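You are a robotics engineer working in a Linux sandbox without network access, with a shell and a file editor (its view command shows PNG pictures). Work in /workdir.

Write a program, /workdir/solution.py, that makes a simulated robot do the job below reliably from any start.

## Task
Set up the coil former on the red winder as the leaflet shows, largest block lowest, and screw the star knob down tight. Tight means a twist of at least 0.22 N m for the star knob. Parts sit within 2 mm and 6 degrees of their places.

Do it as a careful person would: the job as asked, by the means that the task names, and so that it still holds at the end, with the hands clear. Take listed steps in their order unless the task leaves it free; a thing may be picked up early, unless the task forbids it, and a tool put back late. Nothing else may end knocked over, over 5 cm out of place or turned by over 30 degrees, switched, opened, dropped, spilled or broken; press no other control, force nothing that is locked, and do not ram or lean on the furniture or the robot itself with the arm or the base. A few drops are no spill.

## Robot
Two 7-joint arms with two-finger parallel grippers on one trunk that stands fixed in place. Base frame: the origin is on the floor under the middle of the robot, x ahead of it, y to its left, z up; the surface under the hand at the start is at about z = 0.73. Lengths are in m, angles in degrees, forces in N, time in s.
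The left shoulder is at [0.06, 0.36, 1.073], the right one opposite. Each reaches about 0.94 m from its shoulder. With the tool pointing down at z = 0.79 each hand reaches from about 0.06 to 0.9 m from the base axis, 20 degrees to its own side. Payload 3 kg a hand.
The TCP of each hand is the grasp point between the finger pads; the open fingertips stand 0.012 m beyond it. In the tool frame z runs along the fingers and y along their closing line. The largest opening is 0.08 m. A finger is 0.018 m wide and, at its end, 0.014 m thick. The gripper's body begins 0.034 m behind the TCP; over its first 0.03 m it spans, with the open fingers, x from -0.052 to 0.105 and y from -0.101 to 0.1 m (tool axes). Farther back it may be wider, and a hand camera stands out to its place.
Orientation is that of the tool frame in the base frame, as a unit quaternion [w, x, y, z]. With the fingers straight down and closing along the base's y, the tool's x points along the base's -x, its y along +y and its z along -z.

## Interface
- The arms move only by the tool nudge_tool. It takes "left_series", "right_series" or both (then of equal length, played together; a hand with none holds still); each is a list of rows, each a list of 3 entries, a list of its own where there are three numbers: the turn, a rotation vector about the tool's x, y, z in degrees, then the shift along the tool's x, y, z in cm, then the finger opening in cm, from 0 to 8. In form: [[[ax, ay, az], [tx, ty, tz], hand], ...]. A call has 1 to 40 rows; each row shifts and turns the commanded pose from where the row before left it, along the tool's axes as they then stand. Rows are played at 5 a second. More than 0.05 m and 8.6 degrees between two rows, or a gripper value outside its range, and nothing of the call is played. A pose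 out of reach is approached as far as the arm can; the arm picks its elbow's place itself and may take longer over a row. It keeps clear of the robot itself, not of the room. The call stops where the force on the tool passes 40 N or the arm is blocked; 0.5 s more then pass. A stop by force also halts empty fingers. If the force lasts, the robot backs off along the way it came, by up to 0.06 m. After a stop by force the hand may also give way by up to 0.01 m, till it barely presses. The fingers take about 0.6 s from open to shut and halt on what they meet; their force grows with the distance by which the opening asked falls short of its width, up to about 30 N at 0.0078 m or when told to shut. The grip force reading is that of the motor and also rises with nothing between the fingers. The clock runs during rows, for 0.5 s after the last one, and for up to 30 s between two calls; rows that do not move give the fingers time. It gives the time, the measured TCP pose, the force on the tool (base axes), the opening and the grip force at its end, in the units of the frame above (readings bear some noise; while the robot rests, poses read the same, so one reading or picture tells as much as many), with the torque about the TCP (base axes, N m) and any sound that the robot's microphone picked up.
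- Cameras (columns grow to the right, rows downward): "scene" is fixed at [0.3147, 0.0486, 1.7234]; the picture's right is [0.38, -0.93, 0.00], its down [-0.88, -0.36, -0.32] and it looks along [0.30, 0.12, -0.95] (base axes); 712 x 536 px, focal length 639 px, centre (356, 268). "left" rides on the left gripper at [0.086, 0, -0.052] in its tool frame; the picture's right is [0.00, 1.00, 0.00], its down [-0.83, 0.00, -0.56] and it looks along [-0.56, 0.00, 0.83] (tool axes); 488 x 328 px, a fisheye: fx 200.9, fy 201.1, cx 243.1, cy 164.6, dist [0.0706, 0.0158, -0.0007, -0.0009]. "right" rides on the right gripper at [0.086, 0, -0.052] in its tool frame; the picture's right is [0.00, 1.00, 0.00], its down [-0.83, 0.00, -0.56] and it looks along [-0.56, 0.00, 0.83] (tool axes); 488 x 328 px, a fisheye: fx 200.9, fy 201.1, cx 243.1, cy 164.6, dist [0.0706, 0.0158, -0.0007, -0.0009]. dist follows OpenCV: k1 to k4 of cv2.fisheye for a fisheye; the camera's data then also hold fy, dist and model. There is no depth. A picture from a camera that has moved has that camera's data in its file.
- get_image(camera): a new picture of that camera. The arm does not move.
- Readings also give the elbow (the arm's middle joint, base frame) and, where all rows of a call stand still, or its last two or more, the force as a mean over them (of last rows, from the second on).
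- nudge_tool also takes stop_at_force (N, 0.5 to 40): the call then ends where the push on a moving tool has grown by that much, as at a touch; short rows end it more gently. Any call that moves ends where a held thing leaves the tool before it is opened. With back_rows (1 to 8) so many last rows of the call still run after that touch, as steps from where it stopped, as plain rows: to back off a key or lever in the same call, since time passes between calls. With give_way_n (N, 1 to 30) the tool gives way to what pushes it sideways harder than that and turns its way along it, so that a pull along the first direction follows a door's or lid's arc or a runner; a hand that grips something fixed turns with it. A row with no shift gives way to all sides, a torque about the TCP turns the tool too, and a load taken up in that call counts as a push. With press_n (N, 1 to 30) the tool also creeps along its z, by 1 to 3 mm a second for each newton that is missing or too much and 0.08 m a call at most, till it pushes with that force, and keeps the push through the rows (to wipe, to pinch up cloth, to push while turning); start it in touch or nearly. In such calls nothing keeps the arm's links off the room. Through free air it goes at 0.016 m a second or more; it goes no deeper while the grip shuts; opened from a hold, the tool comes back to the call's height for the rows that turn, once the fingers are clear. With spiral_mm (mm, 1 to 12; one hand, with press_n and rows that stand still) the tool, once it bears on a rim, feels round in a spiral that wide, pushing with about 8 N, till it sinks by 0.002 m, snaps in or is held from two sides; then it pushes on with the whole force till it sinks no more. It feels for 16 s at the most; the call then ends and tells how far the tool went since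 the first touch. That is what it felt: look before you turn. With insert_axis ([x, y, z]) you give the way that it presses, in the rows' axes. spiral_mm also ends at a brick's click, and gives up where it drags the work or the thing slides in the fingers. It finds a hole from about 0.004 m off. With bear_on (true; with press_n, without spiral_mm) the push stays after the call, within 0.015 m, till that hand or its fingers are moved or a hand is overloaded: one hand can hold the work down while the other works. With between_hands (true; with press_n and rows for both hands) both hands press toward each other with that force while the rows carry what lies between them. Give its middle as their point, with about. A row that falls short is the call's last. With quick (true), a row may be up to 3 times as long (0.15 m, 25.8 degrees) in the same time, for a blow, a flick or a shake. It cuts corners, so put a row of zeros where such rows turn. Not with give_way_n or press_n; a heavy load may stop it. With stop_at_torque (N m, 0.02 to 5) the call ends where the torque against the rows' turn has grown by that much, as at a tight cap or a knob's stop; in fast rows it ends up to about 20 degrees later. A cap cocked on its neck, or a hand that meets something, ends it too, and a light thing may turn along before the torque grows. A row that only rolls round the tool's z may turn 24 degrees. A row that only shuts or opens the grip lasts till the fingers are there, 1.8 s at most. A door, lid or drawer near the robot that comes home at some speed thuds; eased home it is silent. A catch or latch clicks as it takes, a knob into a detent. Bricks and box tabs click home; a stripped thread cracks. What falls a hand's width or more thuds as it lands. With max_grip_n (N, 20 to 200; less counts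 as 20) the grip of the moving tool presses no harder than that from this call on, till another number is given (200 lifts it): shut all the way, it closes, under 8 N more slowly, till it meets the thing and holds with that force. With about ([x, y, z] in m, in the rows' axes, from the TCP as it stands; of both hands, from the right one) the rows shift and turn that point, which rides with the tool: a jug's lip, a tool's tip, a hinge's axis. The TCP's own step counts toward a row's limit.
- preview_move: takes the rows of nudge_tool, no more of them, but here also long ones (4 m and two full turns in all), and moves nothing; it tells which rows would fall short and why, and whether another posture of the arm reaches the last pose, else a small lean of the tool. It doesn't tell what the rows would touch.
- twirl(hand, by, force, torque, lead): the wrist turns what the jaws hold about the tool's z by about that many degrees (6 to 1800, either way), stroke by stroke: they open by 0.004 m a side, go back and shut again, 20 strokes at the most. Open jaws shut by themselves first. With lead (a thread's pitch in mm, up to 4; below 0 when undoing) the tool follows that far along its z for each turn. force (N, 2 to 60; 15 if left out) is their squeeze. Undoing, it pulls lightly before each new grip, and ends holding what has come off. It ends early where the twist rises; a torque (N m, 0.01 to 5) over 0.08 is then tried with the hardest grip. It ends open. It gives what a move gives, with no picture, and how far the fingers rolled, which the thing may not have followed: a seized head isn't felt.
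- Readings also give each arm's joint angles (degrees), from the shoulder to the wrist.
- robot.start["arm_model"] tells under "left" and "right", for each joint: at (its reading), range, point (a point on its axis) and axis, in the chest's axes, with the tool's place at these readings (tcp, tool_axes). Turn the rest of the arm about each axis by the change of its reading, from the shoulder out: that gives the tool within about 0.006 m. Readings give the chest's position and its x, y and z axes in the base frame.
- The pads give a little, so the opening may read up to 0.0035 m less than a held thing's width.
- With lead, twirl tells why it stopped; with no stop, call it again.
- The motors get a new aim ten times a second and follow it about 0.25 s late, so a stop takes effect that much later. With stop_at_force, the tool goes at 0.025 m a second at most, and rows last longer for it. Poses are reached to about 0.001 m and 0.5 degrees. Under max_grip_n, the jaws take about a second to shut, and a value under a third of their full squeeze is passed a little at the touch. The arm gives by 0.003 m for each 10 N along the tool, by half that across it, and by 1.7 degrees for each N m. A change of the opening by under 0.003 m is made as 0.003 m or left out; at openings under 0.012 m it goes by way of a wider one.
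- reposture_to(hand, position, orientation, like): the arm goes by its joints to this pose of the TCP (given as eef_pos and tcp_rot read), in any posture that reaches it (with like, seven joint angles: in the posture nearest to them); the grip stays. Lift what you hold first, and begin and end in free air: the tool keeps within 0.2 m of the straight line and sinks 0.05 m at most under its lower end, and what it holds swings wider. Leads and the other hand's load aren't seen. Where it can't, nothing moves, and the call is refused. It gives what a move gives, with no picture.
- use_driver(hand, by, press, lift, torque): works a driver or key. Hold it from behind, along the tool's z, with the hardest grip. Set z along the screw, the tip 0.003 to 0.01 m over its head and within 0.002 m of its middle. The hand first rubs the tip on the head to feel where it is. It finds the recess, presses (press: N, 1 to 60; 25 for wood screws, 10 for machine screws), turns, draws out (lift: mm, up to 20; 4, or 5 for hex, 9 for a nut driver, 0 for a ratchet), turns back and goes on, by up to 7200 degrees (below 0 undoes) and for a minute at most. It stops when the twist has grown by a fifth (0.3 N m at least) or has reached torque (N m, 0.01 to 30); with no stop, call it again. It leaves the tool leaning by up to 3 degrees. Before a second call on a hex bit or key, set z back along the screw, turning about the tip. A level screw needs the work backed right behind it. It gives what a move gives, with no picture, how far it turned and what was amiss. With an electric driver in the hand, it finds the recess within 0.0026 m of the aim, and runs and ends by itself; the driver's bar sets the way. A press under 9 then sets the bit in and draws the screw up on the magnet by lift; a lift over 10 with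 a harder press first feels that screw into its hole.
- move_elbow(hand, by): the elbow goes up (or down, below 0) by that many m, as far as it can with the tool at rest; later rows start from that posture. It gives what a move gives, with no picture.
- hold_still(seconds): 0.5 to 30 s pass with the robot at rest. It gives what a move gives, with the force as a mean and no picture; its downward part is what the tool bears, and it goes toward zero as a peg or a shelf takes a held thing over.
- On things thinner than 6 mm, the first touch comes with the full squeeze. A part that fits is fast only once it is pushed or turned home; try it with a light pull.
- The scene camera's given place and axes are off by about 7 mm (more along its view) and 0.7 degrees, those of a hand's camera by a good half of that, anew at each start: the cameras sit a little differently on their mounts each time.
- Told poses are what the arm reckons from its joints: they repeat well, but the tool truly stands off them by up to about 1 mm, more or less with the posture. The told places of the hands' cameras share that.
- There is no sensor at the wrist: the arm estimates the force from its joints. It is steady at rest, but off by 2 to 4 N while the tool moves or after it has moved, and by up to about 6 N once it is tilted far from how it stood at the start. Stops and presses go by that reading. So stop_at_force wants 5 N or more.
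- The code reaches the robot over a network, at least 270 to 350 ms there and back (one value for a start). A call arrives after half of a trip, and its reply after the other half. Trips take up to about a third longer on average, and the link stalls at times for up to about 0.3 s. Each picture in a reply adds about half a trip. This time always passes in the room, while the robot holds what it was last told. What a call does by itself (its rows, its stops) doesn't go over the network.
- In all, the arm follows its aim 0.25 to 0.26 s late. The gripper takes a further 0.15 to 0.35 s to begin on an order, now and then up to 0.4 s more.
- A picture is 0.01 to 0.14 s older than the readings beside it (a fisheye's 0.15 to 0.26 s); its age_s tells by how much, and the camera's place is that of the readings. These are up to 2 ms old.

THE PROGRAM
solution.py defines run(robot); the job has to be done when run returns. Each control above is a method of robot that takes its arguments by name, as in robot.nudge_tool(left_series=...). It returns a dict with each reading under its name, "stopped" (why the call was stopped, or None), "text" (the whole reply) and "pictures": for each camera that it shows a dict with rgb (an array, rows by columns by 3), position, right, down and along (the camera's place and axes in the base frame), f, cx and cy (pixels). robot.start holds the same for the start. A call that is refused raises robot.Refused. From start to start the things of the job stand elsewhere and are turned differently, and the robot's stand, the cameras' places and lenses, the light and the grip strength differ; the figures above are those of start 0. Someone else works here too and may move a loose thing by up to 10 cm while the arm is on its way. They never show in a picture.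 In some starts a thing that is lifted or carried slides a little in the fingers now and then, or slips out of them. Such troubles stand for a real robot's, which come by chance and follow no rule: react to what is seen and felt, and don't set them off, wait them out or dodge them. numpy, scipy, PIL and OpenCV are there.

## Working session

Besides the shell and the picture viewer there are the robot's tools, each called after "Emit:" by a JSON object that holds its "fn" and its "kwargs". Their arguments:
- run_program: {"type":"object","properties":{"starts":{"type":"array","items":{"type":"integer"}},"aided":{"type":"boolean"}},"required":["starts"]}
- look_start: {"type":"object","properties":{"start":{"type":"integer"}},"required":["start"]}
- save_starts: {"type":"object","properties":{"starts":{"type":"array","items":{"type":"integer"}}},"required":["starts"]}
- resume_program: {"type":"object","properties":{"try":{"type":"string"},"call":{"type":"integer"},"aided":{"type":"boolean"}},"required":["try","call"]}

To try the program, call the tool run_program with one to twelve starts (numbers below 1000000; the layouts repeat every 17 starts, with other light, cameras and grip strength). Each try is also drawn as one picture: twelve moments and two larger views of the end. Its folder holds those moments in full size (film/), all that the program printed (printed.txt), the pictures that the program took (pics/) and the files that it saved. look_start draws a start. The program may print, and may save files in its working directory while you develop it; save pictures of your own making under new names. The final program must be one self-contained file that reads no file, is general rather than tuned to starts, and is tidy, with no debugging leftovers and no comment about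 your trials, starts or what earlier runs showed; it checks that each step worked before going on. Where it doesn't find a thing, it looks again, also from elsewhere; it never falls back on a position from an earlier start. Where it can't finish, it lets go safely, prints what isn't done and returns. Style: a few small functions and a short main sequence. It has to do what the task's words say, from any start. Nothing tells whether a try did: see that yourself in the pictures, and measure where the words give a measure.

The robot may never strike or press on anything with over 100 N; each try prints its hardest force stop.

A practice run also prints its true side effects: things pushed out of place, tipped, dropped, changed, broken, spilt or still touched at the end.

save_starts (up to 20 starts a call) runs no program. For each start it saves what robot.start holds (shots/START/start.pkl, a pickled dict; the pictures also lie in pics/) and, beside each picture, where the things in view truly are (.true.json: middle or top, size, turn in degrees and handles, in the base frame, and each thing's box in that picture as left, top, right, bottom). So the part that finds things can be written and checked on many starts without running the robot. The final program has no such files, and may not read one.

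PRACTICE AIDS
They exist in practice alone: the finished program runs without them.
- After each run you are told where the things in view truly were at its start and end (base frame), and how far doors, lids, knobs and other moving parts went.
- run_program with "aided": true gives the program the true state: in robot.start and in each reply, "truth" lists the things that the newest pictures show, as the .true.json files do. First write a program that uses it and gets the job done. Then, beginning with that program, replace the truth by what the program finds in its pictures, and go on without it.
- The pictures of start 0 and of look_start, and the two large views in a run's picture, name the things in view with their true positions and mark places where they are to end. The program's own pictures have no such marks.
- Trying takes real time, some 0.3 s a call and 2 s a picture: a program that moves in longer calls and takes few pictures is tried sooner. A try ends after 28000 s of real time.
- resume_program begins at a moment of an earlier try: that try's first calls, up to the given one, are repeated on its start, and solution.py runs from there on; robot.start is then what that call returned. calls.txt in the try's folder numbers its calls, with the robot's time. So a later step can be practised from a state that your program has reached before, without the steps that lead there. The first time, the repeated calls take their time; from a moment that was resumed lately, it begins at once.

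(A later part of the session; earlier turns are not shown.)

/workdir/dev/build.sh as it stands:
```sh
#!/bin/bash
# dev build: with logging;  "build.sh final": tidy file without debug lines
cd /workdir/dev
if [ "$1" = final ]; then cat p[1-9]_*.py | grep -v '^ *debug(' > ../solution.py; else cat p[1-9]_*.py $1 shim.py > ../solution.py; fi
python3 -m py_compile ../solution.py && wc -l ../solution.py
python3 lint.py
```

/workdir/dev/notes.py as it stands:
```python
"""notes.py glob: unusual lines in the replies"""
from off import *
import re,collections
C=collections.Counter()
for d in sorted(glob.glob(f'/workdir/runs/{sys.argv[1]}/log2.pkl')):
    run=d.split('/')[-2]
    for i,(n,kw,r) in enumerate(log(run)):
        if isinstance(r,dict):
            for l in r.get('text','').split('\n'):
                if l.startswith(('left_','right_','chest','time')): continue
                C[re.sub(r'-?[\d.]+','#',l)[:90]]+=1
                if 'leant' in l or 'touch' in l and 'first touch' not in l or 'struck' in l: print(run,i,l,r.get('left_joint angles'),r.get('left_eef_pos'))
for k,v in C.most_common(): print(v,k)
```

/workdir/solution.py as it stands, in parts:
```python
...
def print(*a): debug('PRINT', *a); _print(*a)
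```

Emit:
{"fn": "run_program", "kwargs": {"starts": [36,37,19,20,23,35,53,54], "aided": true}}

```text
start 36: the program ran to its end; ended at 1200 s after 358 calls; force stops 0; side effects: none; picture: runs/036_start36/film.png
truly, at the start (base frame, m): large former block middle [0.781, -0.113, 0.738], turned 81.0 degrees; divider plate middle [0.64, 0.26, 0.746], turned -90.0 degrees; medium former block middle [0.764, 0.009, 0.738], turned 85.0 degrees; divider plate middle [0.722, 0.259, 0.746], turned -90.0 degrees; small former block middle [0.467, -0.159, 0.738], turned 142.0 degrees; cheek plate middle [0.82, 0.26, 0.747], turned -90.0 degrees; star knob middle [0.616, 0.005, 0.741], turned 31.0 degrees
truly, at the end (base frame, m): large former block middle [0.68, 0.07, 0.81], turned 90.0 degrees; divider plate middle [0.68, 0.07, 0.82], turned -90.0 degrees; medium former block middle [0.68, 0.07, 0.83], turned 90.0 degrees; divider plate middle [0.68, 0.07, 0.84], turned -90.0 degrees; small former block middle [0.68, 0.07, 0.85], turned 90.0 degrees; cheek plate middle [0.68, 0.07, 0.861], turned -90.0 degrees; star knob middle [0.68, 0.07, 0.875], turned -1.0 degrees
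Trying again: stopped in row 5 (left hand): the held thing left the tool; the commanded pose is now the measured one.
Trying again: stopped in row 4 (left hand): the held thing left the tool; the commanded pose is now the measured one.
DROP 0 [0.63 0.03 0.92] 738.9
The star knob takes a twist of 0.48 N m.
calls 358 real 1499 cpu 171

start 37: the program ran to its end; ended at 922 s after 278 calls; force stops 0; side effects: none; picture: runs/036_start37/film.png
truly, at the start (base frame, m): large former block middle [0.63, 0.104, 0.738], turned -8.0 degrees; divider plate middle [0.69, 0.41, 0.746], turned -90.0 degrees; medium former block middle [0.861, 0.101, 0.738], turned 24.0 degrees; divider plate middle [0.785, 0.407, 0.746], turned -91.0 degrees; small former block middle [0.529, -0.01, 0.738], turned -64.0 degrees; cheek plate middle [0.874, 0.411, 0.747], turned -93.0 degrees; star knob middle [0.622, 0.196, 0.741], turned 120.0 degrees
truly, at the end (base frame, m): large former block middle [0.73, 0.22, 0.81], turned -90.0 degrees; divider plate middle [0.73, 0.22, 0.84], turned -90.0 degrees; medium former block middle [0.73, 0.22, 0.83], turned 90.0 degrees; divider plate middle [0.73, 0.22, 0.82], turned -90.0 degrees; small former block middle [0.73, 0.22, 0.85], turned -90.0 degrees; cheek plate middle [0.73, 0.22, 0.861], turned -90.0 degrees; star knob middle [0.73, 0.22, 0.875], turned 41.0 degrees
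DROP 0 [0.65 0.2  0.92] 500.2
The star knob takes a twist of 0.52 N m.
calls 278 real 1084 cpu 81

start 19: the program ran to its end; ended at 962 s after 285 calls; force stops 0; side effects: none; picture: runs/036_start19/film.png
truly, at the start (base frame, m): large former block middle [0.781, -0.113, 0.738], turned 81.0 degrees; divider plate middle [0.64, 0.26, 0.746], turned -90.0 degrees; medium former block middle [0.764, 0.009, 0.738], turned 85.0 degrees; divider plate middle [0.722, 0.259, 0.746], turned -90.0 degrees; small former block middle [0.467, -0.159, 0.738], turned 142.0 degrees; cheek plate middle [0.82, 0.26, 0.747], turned -90.0 degrees; star knob middle [0.616, 0.005, 0.741], turned 31.0 degrees
truly, at the end (base frame, m): large former block middle [0.68, 0.07, 0.81], turned 90.0 degrees; divider plate middle [0.68, 0.07, 0.84], turned -90.0 degrees; medium former block middle [0.68, 0.07, 0.83], turned 90.0 degrees; divider plate middle [0.68, 0.07, 0.82], turned -90.0 degrees; small former block middle [0.68, 0.07, 0.85], turned 90.0 degrees; cheek plate middle [0.68, 0.07, 0.861], turned -90.0 degrees; star knob middle [0.68, 0.07, 0.875], turned 7.0 degrees
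DROP 0 [ 0.55 -0.    0.92] 622.6
The star knob takes a twist of 0.62 N m.
calls 285 real 1319 cpu 128

start 20: the program ran to its end; ended at 781 s after 237 calls; force stops 0; side effects: fo knob on the floor; picture: runs/036_start20/film.png
truly, at the start (base frame, m): large former block middle [0.63, 0.104, 0.738], turned -8.0 degrees; divider plate middle [0.69, 0.41, 0.746], turned -90.0 degrees; medium former block middle [0.861, 0.101, 0.738], turned 24.0 degrees; divider plate middle [0.785, 0.407, 0.746], turned -91.0 degrees; small former block middle [0.529, -0.01, 0.738], turned -64.0 degrees; cheek plate middle [0.874, 0.411, 0.747], turned -93.0 degrees; star knob middle [0.622, 0.196, 0.741], turned 120.0 degrees
truly, at the end (base frame, m): large former block middle [0.73, 0.22, 0.81], turned -90.0 degrees; divider plate middle [0.73, 0.22, 0.82], turned -90.0 degrees; medium former block middle [0.73, 0.22, 0.83], turned -90.0 degrees; divider plate middle [0.73, 0.22, 0.84], turned -90.0 degrees; small former block middle [0.73, 0.22, 0.85], turned -90.0 degrees; cheek plate middle [0.73, 0.22, 0.861], turned -90.0 degrees
Trying again: the star knob has been moved.
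DROP 0 [0.67 0.25 0.92] 486.5
UNFINISHED the star knob is nowhere to be seen
calls 237 real 1054 cpu 239

start 23: the program ran to its end; ended at 1068 s after 317 calls; force stops 1, the hardest at 40 N; side effects: none; picture: runs/036_start23/film.png
truly, at the start (base frame, m): large former block middle [0.735, -0.005, 0.738], turned 108.0 degrees; divider plate middle [0.59, 0.21, 0.746], turned -90.0 degrees; medium former block middle [0.46, 0.07, 0.738], turned 42.0 degrees; divider plate middle [0.68, 0.21, 0.746], turned -90.0 degrees; small former block middle [0.543, -0.136, 0.738], turned 32.0 degrees; cheek plate middle [0.771, 0.217, 0.747], turned -91.0 degrees; star knob middle [0.755, 0.111, 0.741], turned 108.0 degrees
truly, at the end (base frame, m): large former block middle [0.63, 0.021, 0.81], turned 91.0 degrees; divider plate middle [0.63, 0.02, 0.84], turned -90.0 degrees; medium former block middle [0.63, 0.021, 0.83], turned 91.0 degrees; divider plate middle [0.63, 0.021, 0.82], turned -89.0 degrees; small former block middle [0.63, 0.02, 0.85], turned 90.0 degrees; cheek plate middle [0.63, 0.02, 0.861], turned -90.0 degrees; star knob middle [0.63, 0.02, 0.875], turned -140.0 degrees
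DROP 0 [0.69 0.06 0.92] 534.2
The star knob takes a twist of 0.53 N m.
calls 317 real 1276 cpu 171

start 35: the program ran to its end; ended at 860 s after 258 calls; force stops 0; side effects: none; picture: runs/036_start35/film.png
truly, at the start (base frame, m): large former block middle [0.754, 0.227, 0.738], turned 101.0 degrees; divider plate middle [0.59, 0.41, 0.746], turned -90.0 degrees; medium former block middle [0.748, 0.022, 0.738], turned -100.0 degrees; divider plate middle [0.685, 0.414, 0.746], turned -86.0 degrees; small former block middle [0.559, 0.235, 0.738], turned 103.0 degrees; cheek plate middle [0.764, 0.419, 0.747], turned -91.0 degrees; star knob middle [0.58, 0.14, 0.741], turned -30.0 degrees
truly, at the end (base frame, m): large former block middle [0.63, 0.22, 0.81], turned 90.0 degrees; divider plate middle [0.63, 0.22, 0.82], turned -90.0 degrees; medium former block middle [0.63, 0.22, 0.83], turned -90.0 degrees; divider plate middle [0.63, 0.22, 0.84], turned -89.0 degrees; small former block middle [0.63, 0.22, 0.85], turned 90.0 degrees; cheek plate middle [0.63, 0.22, 0.861], turned -90.0 degrees; star knob middle [0.63, 0.22, 0.875], turned 144.0 degrees
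DROP 0 [0.58 0.11 0.92] 535.4
The star knob takes a twist of 0.52 N m.
calls 258 real 1234 cpu 121

start 53: the program ran to its end; ended at 951 s after 287 calls; force stops 0; side effects: none; picture: runs/036_start53/film.png
truly, at the start (base frame, m): large former block middle [0.781, -0.113, 0.738], turned 81.0 degrees; divider plate middle [0.64, 0.26, 0.746], turned -90.0 degrees; medium former block middle [0.764, 0.009, 0.738], turned 85.0 degrees; divider plate middle [0.722, 0.259, 0.746], turned -90.0 degrees; small former block middle [0.467, -0.158, 0.738], turned 142.0 degrees; cheek plate middle [0.82, 0.26, 0.747], turned -90.0 degrees; star knob middle [0.616, 0.005, 0.741], turned 31.0 degrees
truly, at the end (base frame, m): large former block middle [0.68, 0.07, 0.81], turned 89.0 degrees; divider plate middle [0.68, 0.07, 0.82], turned -91.0 degrees; medium former block middle [0.68, 0.07, 0.83], turned 90.0 degrees; divider plate middle [0.68, 0.071, 0.84], turned -90.0 degrees; small former block middle [0.68, 0.071, 0.85], turned 90.0 degrees; cheek plate middle [0.68, 0.071, 0.861], turned -90.0 degrees; star knob middle [0.68, 0.07, 0.875], turned -36.0 degrees
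DROP 0 [ 0.49 -0.04  0.82] 623.7
The star knob takes a twist of 0.45 N m.
calls 287 real 1315 cpu 125

start 54: the program ran to its end; ended at 929 s after 271 calls; force stops 0; side effects: none; picture: runs/036_start54/film.png
truly, at the start (base frame, m): large former block middle [0.63, 0.104, 0.738], turned -8.0 degrees; divider plate middle [0.69, 0.41, 0.746], turned -90.0 degrees; medium former block middle [0.861, 0.101, 0.738], turned 24.0 degrees; divider plate middle [0.785, 0.407, 0.746], turned -91.0 degrees; small former block middle [0.529, -0.01, 0.738], turned -64.0 degrees; cheek plate middle [0.874, 0.411, 0.747], turned -93.0 degrees; star knob middle [0.622, 0.196, 0.741], turned 120.0 degrees
truly, at the end (base frame, m): large former block middle [0.73, 0.22, 0.81], turned -90.0 degrees; divider plate middle [0.73, 0.22, 0.82], turned -90.0 degrees; medium former block middle [0.73, 0.22, 0.83], turned 90.0 degrees; divider plate middle [0.73, 0.22, 0.84], turned -90.0 degrees; small former block middle [0.73, 0.22, 0.85], turned -90.0 degrees; cheek plate middle [0.73, 0.22, 0.861], turned -90.0 degrees; star knob middle [0.73, 0.22, 0.875], turned 179.0 degrees
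DROP 0 [0.64 0.2  0.87] 507.6
The star knob takes a twist of 0.57 N m.
calls 271 real 1274 cpu 137
```

```bash
cd /workdir/dev; grep -c reposture ../runs/036*/calls.txt; grep -E 'passed|blocked|fell short|REFUSED' ../runs/036*/debug.txt | cut -c1-200; awk '$1>175' ../runs/036_start23/debug.txt | grep -v snug | cut -c1-170; python3 notes.py '03[56]*' | head -12
```

```text
../runs/036_start19/calls.txt:0
../runs/036_start20/calls.txt:0
../runs/036_start23/calls.txt:0
../runs/036_start35/calls.txt:0
../runs/036_start36/calls.txt:0
../runs/036_start37/calls.txt:0
../runs/036_start53/calls.txt:0
../runs/036_start54/calls.txt:0
../runs/036_start23/debug.txt:207    t=605.5 nudge_tool: stopped in row 1 (left hand): the force on the tool passed its limit at 40 N (the readings are from after the  
178 seat cheek plate 0.822 (-0.4 0.1 -0.5 y-0.6 t0.5)
178 grip left 0.108 [0.752 0.111 0.751 -108 0.052 -0.05] 0.055 [0 0 0]
180 confirm star knob 0.885 (754.1 110.7 740.0 y-126.7 t0.1)
180 grip left 0.11 [0.753 0.111 0.751 -109 0.043 -0.049] 0.055 [0 0 0]
187 load 0.728 (-0.8 -0.0 -9.9 y-18.5 t0.9) was (0.3 0.4 -10.4 y-17.7 t0.3) 0.0348
188 PRINT DROP 0 [0.69 0.06 0.92] 534
201 likeliest star knob 0.834 (800.3 58.9 739.6 y-12.2 t180.0)
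201 grip left 20.8 [0.799 0.061 0.743 -26.6 -8 0] 0.056 [0 0 0]
203 confirm star knob 0.766 (800.4 58.5 739.7 y-12.8 t180.0)
203 grip left 20.8 [0.799 0.061 0.743 -26.6 -8 0] 0.056 [0 0 0]
207    t=605.5 nudge_tool: stopped in row 1 (left hand): the force on the tool passed its limit at 40 N (the readings are from after the  
209 rest [0.63 0.44 0.754 -26.7 56 -0] (627.1 439.1 750.9 y3.8 t115.9)
221 likeliest star knob 0.896 (605.1 451.2 739.6 y-3.5 t180.0)
221 grip left 18.5 [0.601 0.454 0.744 -35 -24 -0] 0.057 [0 0 0]
223 confirm star knob 0.851 (605.3 451.1 739.6 y-3.6 t180.0)
223 grip left 18.5 [0.601 0.454 0.744 -35 -24 -0] 0.057 [0 0 0]
229 rest [0.6 0.47 0.754 -35.1 56 0] (596.7 472.7 748.3 y39.7 t99.8)
241 likeliest star knob 0.809 (608.2 464.0 743.1 y-112.5 t49.8)
241 grip left 0.0135 [0.606 0.467 0.747 -39.3 -0 -0] 0.056 [0 0 0]
243 confirm star knob 0.871 (608.0 463.7 743.2 y-113.8 t49.8)
243 grip left 0.0135 [0.606 0.467 0.747 -39.3 -0 -0] 0.056 [0 0 0]
249 rest [0.6 0.47 0.747 -39.5 50 -0] (598.3 469.7 741.7 y-104.1 t0.3)
254 grip left 0.0415 [0.599 0.47 0.75 -50 -0 -0] 0.055 [0 0 0]
256 confirm star knob 0.891 (599.5 469.8 739.6 y-105.7 t0.0)
256 grip left 0.0448 [0.599 0.469 0.75 -15.7 -0.014 0.021] 0.055 [0 0 0]
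264 load 0.746 (-0.3 0.2 -9.2 y-90.3 t0.8) was (0.3 0.7 -10.2 y-90.2 t0.3) 0.0348
266 load 0.734 (-0.9 -0.1 -9.3 y-90.1 t0.8) was (-0.3 0.2 -9.2 y-90.3 t0.8) 0.0348
270    t=800.4 nudge_tool: stopped in row 5 (left hand): it sank and bears again, or is held from two sides; the commanded pose is now th 
270 threaded 4.1 short 0 entry 12 (1.9 0.4 -7.9 y-0.4 t0.1) [0.0, 0.0012, -0.0032]
273    t=981.5 twirl: the twist at the wrist rose to the torque asked for 
273 twirl 2 (629.8 19.6 885.6 y104.8 t178.7) 394
279 seat star knob 0.799 (-0.0 0.2 -0.3 y10.4 t0.4)
311 PRINT The star knob takes a twist of 0.53 N m.
316 seat star knob 0.783 (-0.1 -0.0 -0.3 y4.7 t0.4)
317 PRINT calls 317 real 1276 cpu 171
3361 left joints allow a turn about the tool's z of: [#, #]
1412 taken
246 right joints allow a turn about the tool's z of: [#, #]
93 stops so far: #, the hardest at # N
74 the left tool went since the first touch: [#, #, #]
57 fingers rolled: #
57 strokes: #
39 stopped in row # (left hand): it sank and bears again, or is held from two sides; the comm
19 stopped: the twist at the wrist rose to the torque asked for
6 heard: thud
4 stopped in row # (left hand): the held thing left the tool; the commanded pose is now the 
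1 heard: thud, thud
```

```bash
cd /workdir/dev; ./build.sh final; diff final_030.py ../solution.py; grep -n -i -E 'debug|truth|pickle|open\(|trial' ../solution.py; md5sum ../solution.py
```

```text
1211 ../solution.py
unused [] long []
449,451c449,451
<         # Colours mislead where the background is alike, so some fits start without them.
<         starts = guess @ shift(*(3 * nudge[:3, 3] * (n > 0))), climb(shape, best[1][None] @ nudge, spread / 3, sights)
<         best = max(best, *map(scored, starts), key=first)
---
>         # Colours mislead where the background is alike, so some fits begin without them.
>         seeds = guess @ shift(*(3 * nudge[:3, 3] * (n > 0))), climb(shape, best[1][None] @ nudge, spread / 3, sights)
>         best = max(best, *map(scored, seeds), key=first)
1140c1140
<     """Takes the open fingers round the knob on the stud."""
---
>     """Takes the open fingers round the knob, centred on the stud."""
1144c1144
<     tool = tool_at(tool[:3, 3], yaw_of(tool @ DOWN))
---
>     tool = tool_at([*bench.seat(KNOB)[:2, 3], tool[2, 3]], yaw_of(tool @ DOWN))
1160a1161
>     hand.set_fingers(KNOB.width - 0.003)  # a light touch first, which centres the hand
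368:        trials = np.r_[best, np.resize(best, (320, 6)) + random.normal(size=(320, 6)) * scale]
369:        poses = guess @ frame(*np.hsplit(trials * spread, 2))
370:        order = np.argsort(0.003 * (trials ** 2).sum(1) - match(shape, poses, sights))
371:        best = trials[order[:8]]
aa224e46d3d3d306e2fa67f83d0d8940  ../solution.py
```

Emit:
{"fn": "run_program", "kwargs": {"starts": [1700,1701,1702,1703,1704,1705,1706,1707,1708,1709,1710,1711]}}

```text
start 1700: the program ran to its end; ended at 741 s after 208 calls; force stops 0; side effects: none; picture: runs/037_start1700/film.png
truly, at the start (base frame, m): large former block middle [0.525, 0.168, 0.738], turned 59.0 degrees; divider plate middle [0.585, 0.407, 0.746], turned -93.0 degrees; medium former block middle [0.611, -0.022, 0.738], turned 86.0 degrees; divider plate middle [0.68, 0.41, 0.746], turned -90.0 degrees; small former block middle [0.768, 0.176, 0.738], turned 43.0 degrees; cheek plate middle [0.77, 0.41, 0.747], turned -90.0 degrees; star knob middle [0.691, -0.051, 0.741], turned 172.0 degrees
truly, at the end (base frame, m): large former block middle [0.63, 0.22, 0.81], turned -91.0 degrees; divider plate middle [0.63, 0.22, 0.84], turned -91.0 degrees; medium former block middle [0.63, 0.22, 0.83], turned 89.0 degrees; divider plate middle [0.63, 0.22, 0.82], turned -91.0 degrees; small former block middle [0.63, 0.22, 0.85], turned -90.0 degrees; cheek plate middle [0.63, 0.22, 0.861], turned -90.0 degrees; star knob middle [0.63, 0.22, 0.875], turned 108.0 degrees
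The star knob takes a twist of 0.69 N m.

start 1701: the program ran to its end; ended at 788 s after 226 calls; force stops 0; side effects: none; picture: runs/037_start1701/film.png
truly, at the start (base frame, m): large former block middle [0.754, 0.227, 0.738], turned 101.0 degrees; divider plate middle [0.59, 0.41, 0.746], turned -90.0 degrees; medium former block middle [0.748, 0.022, 0.738], turned -100.0 degrees; divider plate middle [0.685, 0.414, 0.746], turned -86.0 degrees; small former block middle [0.559, 0.235, 0.738], turned 103.0 degrees; cheek plate middle [0.764, 0.419, 0.747], turned -91.0 degrees; star knob middle [0.58, 0.14, 0.741], turned -30.0 degrees
truly, at the end (base frame, m): large former block middle [0.63, 0.22, 0.81], turned 90.0 degrees; divider plate middle [0.63, 0.22, 0.84], turned -90.0 degrees; medium former block middle [0.63, 0.22, 0.83], turned -90.0 degrees; divider plate middle [0.63, 0.22, 0.82], turned -90.0 degrees; small former block middle [0.63, 0.22, 0.85], turned 90.0 degrees; cheek plate middle [0.63, 0.22, 0.861], turned -90.0 degrees; star knob middle [0.63, 0.22, 0.875], turned -101.0 degrees
The star knob takes a twist of 0.66 N m.

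start 1702: the program ran to its end; ended at 1379 s after 386 calls; force stops 0; side effects: none; picture: runs/037_start1702/film.png
truly, at the start (base frame, m): large former block middle [0.781, -0.113, 0.738], turned 81.0 degrees; divider plate middle [0.64, 0.26, 0.746], turned -90.0 degrees; medium former block middle [0.764, 0.009, 0.738], turned 85.0 degrees; divider plate middle [0.722, 0.259, 0.746], turned -90.0 degrees; small former block middle [0.467, -0.159, 0.738], turned 142.0 degrees; cheek plate middle [0.82, 0.26, 0.747], turned -90.0 degrees; star knob middle [0.616, 0.005, 0.741], turned 31.0 degrees
truly, at the end (base frame, m): large former block middle [0.68, 0.07, 0.81], turned 90.0 degrees; divider plate middle [0.68, 0.07, 0.82], turned -90.0 degrees; medium former block middle [0.68, 0.07, 0.83], turned 90.0 degrees; divider plate middle [0.68, 0.07, 0.84], turned -90.0 degrees; small former block middle [0.68, 0.07, 0.85], turned 90.0 degrees; cheek plate middle [0.68, 0.07, 0.861], turned -90.0 degrees; star knob middle [0.68, 0.07, 0.875], turned 30.0 degrees
Trying again: stopped in row 13 (left hand): the held thing left the tool; the commanded pose is now the measured one.
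Trying again: stopped in row 5 (left hand): the held thing left the tool; the commanded pose is now the measured one.
The star knob takes a twist of 0.54 N m.

start 1703: the program ran to its end; ended at 682 s after 211 calls; force stops 0; side effects: none; picture: runs/037_start1703/film.png
truly, at the start (base frame, m): large former block middle [0.63, 0.104, 0.738], turned -8.0 degrees; divider plate middle [0.69, 0.41, 0.746], turned -90.0 degrees; medium former block middle [0.861, 0.101, 0.738], turned 24.0 degrees; divider plate middle [0.785, 0.407, 0.746], turned -91.0 degrees; small former block middle [0.529, -0.009, 0.738], turned -64.0 degrees; cheek plate middle [0.873, 0.411, 0.747], turned -93.0 degrees; star knob middle [0.622, 0.196, 0.741], turned 121.0 degrees
truly, at the end (base frame, m): large former block middle [0.73, 0.22, 0.81], turned -90.0 degrees; divider plate middle [0.73, 0.22, 0.82], turned -90.0 degrees; medium former block middle [0.73, 0.22, 0.83], turned 90.0 degrees; divider plate middle [0.73, 0.22, 0.84], turned -90.0 degrees; small former block middle [0.73, 0.22, 0.85], turned -90.0 degrees; cheek plate middle [0.73, 0.22, 0.861], turned -90.0 degrees; star knob middle [0.73, 0.22, 0.875], turned -39.0 degrees
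The star knob takes a twist of 0.52 N m.

start 1704: the program ran to its end; ended at 762 s after 231 calls; force stops 0; side effects: none; picture: runs/037_start1704/film.png
truly, at the start (base frame, m): large former block middle [0.564, 0.252, 0.738], turned 38.0 degrees; divider plate middle [0.64, 0.41, 0.746], turned -90.0 degrees; medium former block middle [0.66, 0.06, 0.738], turned 14.0 degrees; divider plate middle [0.721, 0.417, 0.746], turned -89.0 degrees; small former block middle [0.756, -0.136, 0.738], turned 70.0 degrees; cheek plate middle [0.82, 0.418, 0.747], turned -76.0 degrees; star knob middle [0.794, 0.085, 0.741], turned -160.0 degrees
truly, at the end (base frame, m): large former block middle [0.68, 0.22, 0.81], turned -89.0 degrees; divider plate middle [0.68, 0.22, 0.84], turned -91.0 degrees; medium former block middle [0.68, 0.22, 0.83], turned 91.0 degrees; divider plate middle [0.68, 0.22, 0.82], turned -89.0 degrees; small former block middle [0.68, 0.22, 0.85], turned 90.0 degrees; cheek plate middle [0.68, 0.22, 0.861], turned -90.0 degrees; star knob middle [0.68, 0.22, 0.875], turned 149.0 degrees
The star knob takes a twist of 0.62 N m.

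start 1705: the program ran to its end; ended at 795 s after 239 calls; force stops 0; side effects: none; picture: runs/037_start1705/film.png
truly, at the start (base frame, m): large former block middle [0.675, -0.056, 0.738], turned -107.0 degrees; divider plate middle [0.59, 0.31, 0.746], turned -90.0 degrees; medium former block middle [0.502, 0.076, 0.738], turned 2.0 degrees; divider plate middle [0.686, 0.312, 0.746], turned -88.0 degrees; small former block middle [0.657, -0.21, 0.738], turned 116.0 degrees; cheek plate middle [0.77, 0.31, 0.747], turned -90.0 degrees; star knob middle [0.747, 0.083, 0.742], turned -71.0 degrees
truly, at the end (base frame, m): large former block middle [0.63, 0.12, 0.81], turned -90.0 degrees; divider plate middle [0.63, 0.12, 0.82], turned -90.0 degrees; medium former block middle [0.63, 0.12, 0.83], turned -90.0 degrees; divider plate middle [0.63, 0.12, 0.84], turned -90.0 degrees; small former block middle [0.63, 0.121, 0.85], turned 91.0 degrees; cheek plate middle [0.63, 0.12, 0.861], turned -90.0 degrees; star knob middle [0.63, 0.12, 0.875], turned -103.0 degrees
The star knob takes a twist of 0.45 N m.

start 1706: the program ran to its end; ended at 893 s after 264 calls; force stops 0; side effects: none; picture: runs/037_start1706/film.png
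truly, at the start (base frame, m): large former block middle [0.735, -0.006, 0.738], turned 108.0 degrees; divider plate middle [0.59, 0.21, 0.746], turned -90.0 degrees; medium former block middle [0.46, 0.07, 0.738], turned 42.0 degrees; divider plate middle [0.68, 0.21, 0.746], turned -90.0 degrees; small former block middle [0.543, -0.136, 0.738], turned 32.0 degrees; cheek plate middle [0.771, 0.216, 0.747], turned -91.0 degrees; star knob middle [0.755, 0.11, 0.741], turned 108.0 degrees
truly, at the end (base frame, m): large former block middle [0.63, 0.02, 0.81], turned 90.0 degrees; divider plate middle [0.63, 0.02, 0.84], turned -90.0 degrees; medium former block middle [0.63, 0.02, 0.83], turned 90.0 degrees; divider plate middle [0.63, 0.02, 0.82], turned -90.0 degrees; small former block middle [0.63, 0.02, 0.85], turned 90.0 degrees; cheek plate middle [0.63, 0.02, 0.861], turned -90.0 degrees; star knob middle [0.63, 0.02, 0.875], turned 9.0 degrees
Trying again: the star knob has been moved.
The star knob takes a twist of 0.53 N m.

start 1707: the program ran to its end; ended at 636 s after 196 calls; force stops 0; side effects: none; picture: runs/037_start1707/film.png
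truly, at the start (base frame, m): large former block middle [0.779, 0.272, 0.738], turned -171.0 degrees; divider plate middle [0.59, 0.46, 0.746], turned -90.0 degrees; medium former block middle [0.677, 0.135, 0.738], turned 39.0 degrees; divider plate middle [0.68, 0.46, 0.746], turned -90.0 degrees; small former block middle [0.774, 0.022, 0.738], turned -65.0 degrees; cheek plate middle [0.764, 0.469, 0.747], turned -90.0 degrees; star knob middle [0.646, 0.025, 0.741], turned -68.0 degrees
truly, at the end (base frame, m): large former block middle [0.63, 0.27, 0.81], turned 90.0 degrees; divider plate middle [0.63, 0.27, 0.84], turned -90.0 degrees; medium former block middle [0.63, 0.27, 0.83], turned 90.0 degrees; divider plate middle [0.63, 0.27, 0.82], turned -90.0 degrees; small former block middle [0.63, 0.27, 0.85], turned -90.0 degrees; cheek plate middle [0.63, 0.27, 0.861], turned -90.0 degrees; star knob middle [0.63, 0.27, 0.875], turned -142.0 degrees
The star knob takes a twist of 0.62 N m.

start 1708: the program ran to its end; ended at 681 s after 198 calls; force stops 0; side effects: none; picture: runs/037_start1708/film.png
truly, at the start (base frame, m): large former block middle [0.586, 0.342, 0.738], turned 33.0 degrees; divider plate middle [0.69, 0.46, 0.746], turned -90.0 degrees; medium former block middle [0.648, -0.013, 0.738], turned 15.0 degrees; divider plate middle [0.78, 0.453, 0.746], turned -86.0 degrees; small former block middle [0.673, 0.111, 0.738], turned -142.0 degrees; cheek plate middle [0.877, 0.468, 0.747], turned -89.0 degrees; star knob middle [0.568, 0.232, 0.741], turned -166.0 degrees
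truly, at the end (base frame, m): large former block middle [0.73, 0.27, 0.81], turned -90.0 degrees; divider plate middle [0.73, 0.27, 0.82], turned -90.0 degrees; medium former block middle [0.73, 0.27, 0.83], turned 89.0 degrees; divider plate middle [0.73, 0.27, 0.84], turned -91.0 degrees; small former block middle [0.73, 0.271, 0.85], turned -90.0 degrees; cheek plate middle [0.73, 0.27, 0.861], turned -90.0 degrees; star knob middle [0.73, 0.27, 0.875], turned 101.0 degrees
The star knob takes a twist of 0.59 N m.

start 1709: the program ran to its end; ended at 675 s after 196 calls; force stops 0; side effects: none; picture: runs/037_start1709/film.png
truly, at the start (base frame, m): large former block middle [0.611, -0.209, 0.738], turned -77.0 degrees; divider plate middle [0.59, 0.31, 0.746], turned -90.0 degrees; medium former block middle [0.746, 0.057, 0.738], turned 113.0 degrees; divider plate middle [0.689, 0.315, 0.746], turned -91.0 degrees; small former block middle [0.688, -0.061, 0.738], turned 126.0 degrees; cheek plate middle [0.77, 0.31, 0.747], turned -90.0 degrees; star knob middle [0.477, 0.01, 0.741], turned -178.0 degrees
truly, at the end (base frame, m): large former block middle [0.63, 0.12, 0.81], turned -90.0 degrees; divider plate middle [0.63, 0.12, 0.82], turned -90.0 degrees; medium former block middle [0.63, 0.12, 0.83], turned 90.0 degrees; divider plate middle [0.63, 0.12, 0.84], turned -90.0 degrees; small former block middle [0.63, 0.12, 0.85], turned 90.0 degrees; cheek plate middle [0.63, 0.12, 0.861], turned -90.0 degrees; star knob middle [0.63, 0.12, 0.875], turned 99.0 degrees
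The star knob takes a twist of 0.58 N m.

start 1710: the program ran to its end; ended at 746 s after 236 calls; force stops 0; side effects: none; picture: runs/037_start1710/film.png
truly, at the start (base frame, m): large former block middle [0.607, -0.15, 0.738], turned 144.0 degrees; divider plate middle [0.695, 0.414, 0.746], turned -96.0 degrees; medium former block middle [0.771, -0.015, 0.738], turned 68.0 degrees; divider plate middle [0.778, 0.416, 0.746], turned -92.0 degrees; small former block middle [0.726, 0.085, 0.738], turned -142.0 degrees; cheek plate middle [0.865, 0.405, 0.747], turned -92.0 degrees; star knob middle [0.665, -0.043, 0.741], turned -73.0 degrees
truly, at the end (base frame, m): large former block middle [0.73, 0.22, 0.81], turned 90.0 degrees; divider plate middle [0.73, 0.22, 0.82], turned -90.0 degrees; medium former block middle [0.73, 0.22, 0.83], turned 90.0 degrees; divider plate middle [0.73, 0.22, 0.84], turned -90.0 degrees; small former block middle [0.73, 0.22, 0.85], turned -90.0 degrees; cheek plate middle [0.73, 0.22, 0.861], turned -90.0 degrees; star knob middle [0.73, 0.22, 0.875], turned -143.0 degrees
The star knob takes a twist of 0.56 N m.

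start 1711: the program ran to its end; ended at 820 s after 245 calls; force stops 0; side effects: none; picture: runs/037_start1711/film.png
truly, at the start (base frame, m): large former block middle [0.662, -0.031, 0.738], turned -7.0 degrees; divider plate middle [0.64, 0.31, 0.746], turned -90.0 degrees; medium former block middle [0.544, 0.234, 0.738], turned -62.0 degrees; divider plate middle [0.733, 0.314, 0.746], turned -91.0 degrees; small former block middle [0.762, -0.159, 0.738], turned -1.0 degrees; cheek plate middle [0.821, 0.309, 0.747], turned -85.0 degrees; star knob middle [0.799, 0.101, 0.741], turned -92.0 degrees
truly, at the end (base frame, m): large former block middle [0.68, 0.12, 0.81], turned -90.0 degrees; divider plate middle [0.68, 0.12, 0.82], turned -90.0 degrees; medium former block middle [0.68, 0.12, 0.83], turned -90.0 degrees; divider plate middle [0.68, 0.12, 0.84], turned -90.0 degrees; small former block middle [0.68, 0.12, 0.85], turned -89.0 degrees; cheek plate middle [0.68, 0.12, 0.861], turned -89.0 degrees; star knob middle [0.68, 0.12, 0.875], turned -148.0 degrees
The star knob takes a twist of 0.65 N m.
```

Emit:
{"fn": "run_program", "kwargs": {"starts": [1712,1713,1714,1715,1716,48213,90557,273004,411119,605832,777001,938466]}}

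```text
start 1712: the program ran to its end; ended at 749 s after 228 calls; force stops 0; side effects: none; picture: runs/038_start1712/film.png
truly, at the start (base frame, m): large former block middle [0.806, 0.086, 0.738], turned -165.0 degrees; divider plate middle [0.643, 0.37, 0.746], turned -89.0 degrees; medium former block middle [0.586, 0.05, 0.738], turned -51.0 degrees; divider plate middle [0.722, 0.362, 0.746], turned -86.0 degrees; small former block middle [0.538, -0.143, 0.738], turned 37.0 degrees; cheek plate middle [0.813, 0.36, 0.747], turned -87.0 degrees; star knob middle [0.581, 0.154, 0.741], turned -149.0 degrees
truly, at the end (base frame, m): large former block middle [0.68, 0.17, 0.81], turned 90.0 degrees; divider plate middle [0.68, 0.17, 0.84], turned -90.0 degrees; medium former block middle [0.68, 0.17, 0.83], turned -90.0 degrees; divider plate middle [0.68, 0.17, 0.82], turned -90.0 degrees; small former block middle [0.68, 0.17, 0.85], turned 89.0 degrees; cheek plate middle [0.68, 0.17, 0.861], turned -90.0 degrees; star knob middle [0.68, 0.17, 0.875], turned 77.0 degrees
The star knob takes a twist of 0.66 N m.

start 1713: the program ran to its end; ended at 693 s after 209 calls; force stops 0; side effects: none; picture: runs/038_start1713/film.png
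truly, at the start (base frame, m): large former block middle [0.495, -0.282, 0.738], turned -56.0 degrees; divider plate middle [0.638, 0.26, 0.746], turned -92.0 degrees; medium former block middle [0.683, -0.034, 0.738], turned -152.0 degrees; divider plate middle [0.723, 0.261, 0.746], turned -91.0 degrees; small former block middle [0.634, -0.175, 0.738], turned -6.0 degrees; cheek plate middle [0.821, 0.256, 0.747], turned -86.0 degrees; star knob middle [0.589, -0.039, 0.741], turned 61.0 degrees
truly, at the end (base frame, m): large former block middle [0.68, 0.07, 0.81], turned -90.0 degrees; divider plate middle [0.68, 0.07, 0.84], turned -90.0 degrees; medium former block middle [0.68, 0.07, 0.83], turned -90.0 degrees; divider plate middle [0.68, 0.07, 0.82], turned -90.0 degrees; small former block middle [0.68, 0.07, 0.85], turned -90.0 degrees; cheek plate middle [0.68, 0.07, 0.861], turned -90.0 degrees; star knob middle [0.68, 0.07, 0.875], turned -66.0 degrees
The star knob takes a twist of 0.57 N m.

start 1714: the program ran to its end; ended at 718 s after 210 calls; force stops 0; side effects: none; picture: runs/038_start1714/film.png
truly, at the start (base frame, m): large former block middle [0.773, 0.211, 0.738], turned 21.0 degrees; divider plate middle [0.59, 0.368, 0.746], turned -89.0 degrees; medium former block middle [0.713, -0.028, 0.738], turned 133.0 degrees; divider plate middle [0.688, 0.366, 0.746], turned -86.0 degrees; small former block middle [0.442, -0.09, 0.738], turned 116.0 degrees; cheek plate middle [0.772, 0.362, 0.747], turned -89.0 degrees; star knob middle [0.62, 0.008, 0.741], turned -129.0 degrees
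truly, at the end (base frame, m): large former block middle [0.63, 0.17, 0.81], turned 90.0 degrees; divider plate middle [0.63, 0.17, 0.84], turned -90.0 degrees; medium former block middle [0.63, 0.17, 0.83], turned 90.0 degrees; divider plate middle [0.63, 0.17, 0.82], turned -90.0 degrees; small former block middle [0.63, 0.17, 0.85], turned 90.0 degrees; cheek plate middle [0.63, 0.17, 0.861], turned -90.0 degrees; star knob middle [0.63, 0.17, 0.875], turned 148.0 degrees
The star knob takes a twist of 0.66 N m.

start 1715: the program ran to its end; ended at 776 s after 227 calls; force stops 0; side effects: none; picture: runs/038_start1715/film.png
truly, at the start (base frame, m): large former block middle [0.599, 0.049, 0.738], turned -83.0 degrees; divider plate middle [0.594, 0.365, 0.746], turned -89.0 degrees; medium former block middle [0.451, 0.19, 0.738], turned -11.0 degrees; divider plate middle [0.691, 0.364, 0.746], turned -92.0 degrees; small former block middle [0.812, -0.099, 0.738], turned 178.0 degrees; cheek plate middle [0.775, 0.367, 0.747], turned -93.0 degrees; star knob middle [0.701, -0.021, 0.741], turned 0.0 degrees
truly, at the end (base frame, m): large former block middle [0.63, 0.17, 0.81], turned -90.0 degrees; divider plate middle [0.63, 0.17, 0.82], turned -90.0 degrees; medium former block middle [0.63, 0.17, 0.83], turned -90.0 degrees; divider plate middle [0.63, 0.17, 0.84], turned -90.0 degrees; small former block middle [0.63, 0.171, 0.85], turned -91.0 degrees; cheek plate middle [0.63, 0.171, 0.861], turned -91.0 degrees; star knob middle [0.63, 0.17, 0.875], turned -80.0 degrees
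The star knob takes a twist of 0.61 N m.

start 1716: the program ran to its end; ended at 700 s after 205 calls; force stops 0; side effects: none; picture: runs/038_start1716/film.png
truly, at the start (base frame, m): large former block middle [0.759, 0.099, 0.738], turned 6.0 degrees; divider plate middle [0.59, 0.31, 0.746], turned -90.0 degrees; medium former block middle [0.599, -0.264, 0.738], turned -90.0 degrees; divider plate middle [0.688, 0.301, 0.746], turned -87.0 degrees; small former block middle [0.511, -0.074, 0.738], turned 125.0 degrees; cheek plate middle [0.77, 0.31, 0.747], turned -90.0 degrees; star knob middle [0.705, -0.077, 0.741], turned -173.0 degrees
truly, at the end (base frame, m): large former block middle [0.63, 0.12, 0.81], turned 90.0 degrees; divider plate middle [0.63, 0.12, 0.84], turned -90.0 degrees; medium former block middle [0.63, 0.121, 0.83], turned -90.0 degrees; divider plate middle [0.63, 0.12, 0.82], turned -90.0 degrees; small former block middle [0.63, 0.12, 0.85], turned 91.0 degrees; cheek plate middle [0.63, 0.121, 0.861], turned -89.0 degrees; star knob middle [0.63, 0.12, 0.875], turned 113.0 degrees
The star knob takes a twist of 0.82 N m.

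start 48213: the program ran to its end; ended at 904 s after 257 calls; force stops 0; side effects: none; picture: runs/038_start48213/film.png
truly, at the start (base frame, m): large former block middle [0.754, 0.227, 0.738], turned 101.0 degrees; divider plate middle [0.59, 0.41, 0.746], turned -90.0 degrees; medium former block middle [0.748, 0.022, 0.738], turned -100.0 degrees; divider plate middle [0.685, 0.414, 0.746], turned -86.0 degrees; small former block middle [0.559, 0.235, 0.738], turned 103.0 degrees; cheek plate middle [0.764, 0.419, 0.747], turned -91.0 degrees; star knob middle [0.58, 0.14, 0.741], turned -30.0 degrees; leaflet middle [0.941, 0.149, 0.863], turned -85.0 degrees
truly, at the end (base frame, m): large former block middle [0.63, 0.22, 0.81], turned 90.0 degrees; divider plate middle [0.63, 0.22, 0.84], turned -90.0 degrees; medium former block middle [0.63, 0.22, 0.83], turned -90.0 degrees; divider plate middle [0.63, 0.22, 0.82], turned -90.0 degrees; small former block middle [0.63, 0.22, 0.85], turned 90.0 degrees; cheek plate middle [0.63, 0.22, 0.861], turned -91.0 degrees; star knob middle [0.63, 0.22, 0.875], turned -103.0 degrees
Trying again: stopped in row 4 (left hand): the force on the tool changed by as much as was asked; the commanded pose now lies on the row's line, as far along as the tool got.
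The star knob takes a twist of 0.65 N m.

start 90557: the program ran to its end; ended at 739 s after 229 calls; force stops 0; side effects: none; picture: runs/038_start90557/film.png
truly, at the start (base frame, m): large former block middle [0.599, 0.049, 0.738], turned -83.0 degrees; divider plate middle [0.594, 0.365, 0.746], turned -89.0 degrees; medium former block middle [0.452, 0.19, 0.738], turned -11.0 degrees; divider plate middle [0.691, 0.363, 0.746], turned -92.0 degrees; small former block middle [0.812, -0.099, 0.738], turned 178.0 degrees; cheek plate middle [0.775, 0.367, 0.747], turned -93.0 degrees; star knob middle [0.701, -0.022, 0.741], turned 0.0 degrees
truly, at the end (base frame, m): large former block middle [0.63, 0.17, 0.81], turned -90.0 degrees; divider plate middle [0.63, 0.17, 0.82], turned -90.0 degrees; medium former block middle [0.63, 0.17, 0.83], turned -90.0 degrees; divider plate middle [0.63, 0.17, 0.84], turned -90.0 degrees; small former block middle [0.63, 0.17, 0.85], turned -91.0 degrees; cheek plate middle [0.63, 0.17, 0.861], turned -91.0 degrees; star knob middle [0.63, 0.17, 0.875], turned -74.0 degrees
The star knob takes a twist of 0.50 N m.

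start 273004: the program ran to its end; ended at 784 s after 226 calls; force stops 0; side effects: none; picture: runs/038_start273004/film.png
truly, at the start (base frame, m): large former block middle [0.754, 0.227, 0.738], turned 101.0 degrees; divider plate middle [0.59, 0.41, 0.746], turned -90.0 degrees; medium former block middle [0.748, 0.022, 0.738], turned -100.0 degrees; divider plate middle [0.685, 0.414, 0.746], turned -86.0 degrees; small former block middle [0.559, 0.235, 0.738], turned 103.0 degrees; cheek plate middle [0.764, 0.419, 0.747], turned -91.0 degrees; star knob middle [0.58, 0.14, 0.741], turned -30.0 degrees
truly, at the end (base frame, m): large former block middle [0.63, 0.22, 0.81], turned 89.0 degrees; divider plate middle [0.63, 0.22, 0.84], turned -91.0 degrees; medium former block middle [0.63, 0.22, 0.83], turned -90.0 degrees; divider plate middle [0.63, 0.22, 0.82], turned -90.0 degrees; small former block middle [0.63, 0.22, 0.85], turned 90.0 degrees; cheek plate middle [0.63, 0.22, 0.861], turned -90.0 degrees; star knob middle [0.63, 0.22, 0.875], turned -100.0 degrees
The star knob takes a twist of 0.58 N m.

start 411119: the program ran to its end; ended at 675 s after 197 calls; force stops 0; side effects: none; picture: runs/038_start411119/film.png
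truly, at the start (base frame, m): large former block middle [0.586, 0.342, 0.738], turned 33.0 degrees; divider plate middle [0.69, 0.46, 0.746], turned -90.0 degrees; medium former block middle [0.648, -0.014, 0.738], turned 15.0 degrees; divider plate middle [0.78, 0.453, 0.746], turned -86.0 degrees; small former block middle [0.673, 0.111, 0.738], turned -142.0 degrees; cheek plate middle [0.877, 0.468, 0.747], turned -89.0 degrees; star knob middle [0.569, 0.231, 0.741], turned -166.0 degrees
truly, at the end (base frame, m): large former block middle [0.73, 0.27, 0.81], turned -91.0 degrees; divider plate middle [0.73, 0.27, 0.82], turned -90.0 degrees; medium former block middle [0.73, 0.27, 0.83], turned 90.0 degrees; divider plate middle [0.73, 0.27, 0.84], turned -90.0 degrees; small former block middle [0.73, 0.27, 0.85], turned -90.0 degrees; cheek plate middle [0.73, 0.27, 0.861], turned -89.0 degrees; star knob middle [0.73, 0.27, 0.875], turned 99.0 degrees
The star knob takes a twist of 0.66 N m.

start 605832: the program ran to its end; ended at 690 s after 201 calls; force stops 0; side effects: none; picture: runs/038_start605832/film.png
truly, at the start (base frame, m): large former block middle [0.63, 0.104, 0.738], turned -8.0 degrees; divider plate middle [0.69, 0.41, 0.746], turned -90.0 degrees; medium former block middle [0.861, 0.101, 0.738], turned 24.0 degrees; divider plate middle [0.785, 0.407, 0.746], turned -91.0 degrees; small former block middle [0.529, -0.009, 0.738], turned -64.0 degrees; cheek plate middle [0.873, 0.411, 0.747], turned -93.0 degrees; star knob middle [0.622, 0.196, 0.741], turned 121.0 degrees
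truly, at the end (base frame, m): large former block middle [0.73, 0.22, 0.81], turned -90.0 degrees; divider plate middle [0.73, 0.22, 0.82], turned -90.0 degrees; medium former block middle [0.73, 0.22, 0.83], turned -90.0 degrees; divider plate middle [0.73, 0.22, 0.84], turned -91.0 degrees; small former block middle [0.73, 0.22, 0.85], turned -91.0 degrees; cheek plate middle [0.73, 0.22, 0.861], turned -91.0 degrees; star knob middle [0.73, 0.22, 0.875], turned -35.0 degrees
The star knob takes a twist of 0.45 N m.

start 777001: the program ran to its end; ended at 632 s after 194 calls; force stops 0; side effects: none; picture: runs/038_start777001/film.png
truly, at the start (base frame, m): large former block middle [0.759, 0.099, 0.738], turned 6.0 degrees; divider plate middle [0.59, 0.31, 0.746], turned -90.0 degrees; medium former block middle [0.599, -0.264, 0.738], turned -90.0 degrees; divider plate middle [0.688, 0.301, 0.746], turned -87.0 degrees; small former block middle [0.511, -0.074, 0.738], turned 125.0 degrees; cheek plate middle [0.77, 0.31, 0.747], turned -90.0 degrees; star knob middle [0.705, -0.077, 0.741], turned -173.0 degrees
truly, at the end (base frame, m): large former block middle [0.63, 0.12, 0.81], turned 90.0 degrees; divider plate middle [0.63, 0.12, 0.84], turned -90.0 degrees; medium former block middle [0.63, 0.12, 0.83], turned -90.0 degrees; divider plate middle [0.63, 0.12, 0.82], turned -90.0 degrees; small former block middle [0.63, 0.12, 0.85], turned 90.0 degrees; cheek plate middle [0.63, 0.12, 0.861], turned -90.0 degrees; star knob middle [0.63, 0.12, 0.875], turned 151.0 degrees
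The star knob takes a twist of 0.57 N m.

start 938466: the program ran to its end; ended at 798 s after 235 calls; force stops 0; side effects: none; picture: runs/038_start938466/film.png
truly, at the start (base frame, m): large former block middle [0.599, 0.049, 0.738], turned -83.0 degrees; divider plate middle [0.594, 0.365, 0.746], turned -89.0 degrees; medium former block middle [0.451, 0.19, 0.738], turned -11.0 degrees; divider plate middle [0.691, 0.364, 0.746], turned -92.0 degrees; small former block middle [0.812, -0.099, 0.738], turned 178.0 degrees; cheek plate middle [0.775, 0.367, 0.747], turned -93.0 degrees; star knob middle [0.701, -0.021, 0.741], turned 0.0 degrees
truly, at the end (base frame, m): large former block middle [0.63, 0.17, 0.81], turned -90.0 degrees; divider plate middle [0.63, 0.17, 0.84], turned -90.0 degrees; medium former block middle [0.63, 0.17, 0.83], turned -90.0 degrees; divider plate middle [0.63, 0.17, 0.82], turned -90.0 degrees; small former block middle [0.63, 0.17, 0.85], turned -91.0 degrees; cheek plate middle [0.63, 0.17, 0.861], turned -90.0 degrees; star knob middle [0.63, 0.17, 0.875], turned -64.0 degrees
The star knob takes a twist of 0.52 N m.
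```

```bash
cd /workdir; python3 - <<'E'
import glob,cv2,numpy as np
ims=[]
for d in sorted(glob.glob('runs/03[78]_*')):
    f=sorted(glob.glob(d+'/pics/*left.png'))[-1];im=cv2.imread(f)[60:260,124:364].copy()
    cv2.putText(im,d.split('start')[1],(4,16),0,.55,(0,255,255),2);ims.append(im)
while len(ims)%6: ims.append(0*ims[0])
cv2.imwrite('dev/ends.png',np.vstack([np.hstack(ims[i:i+6]) for i in range(0,len(ims),6)]));print(len(ims))
E
md5sum solution.py
```

```text
24
aa224e46d3d3d306e2fa67f83d0d8940  solution.py
```

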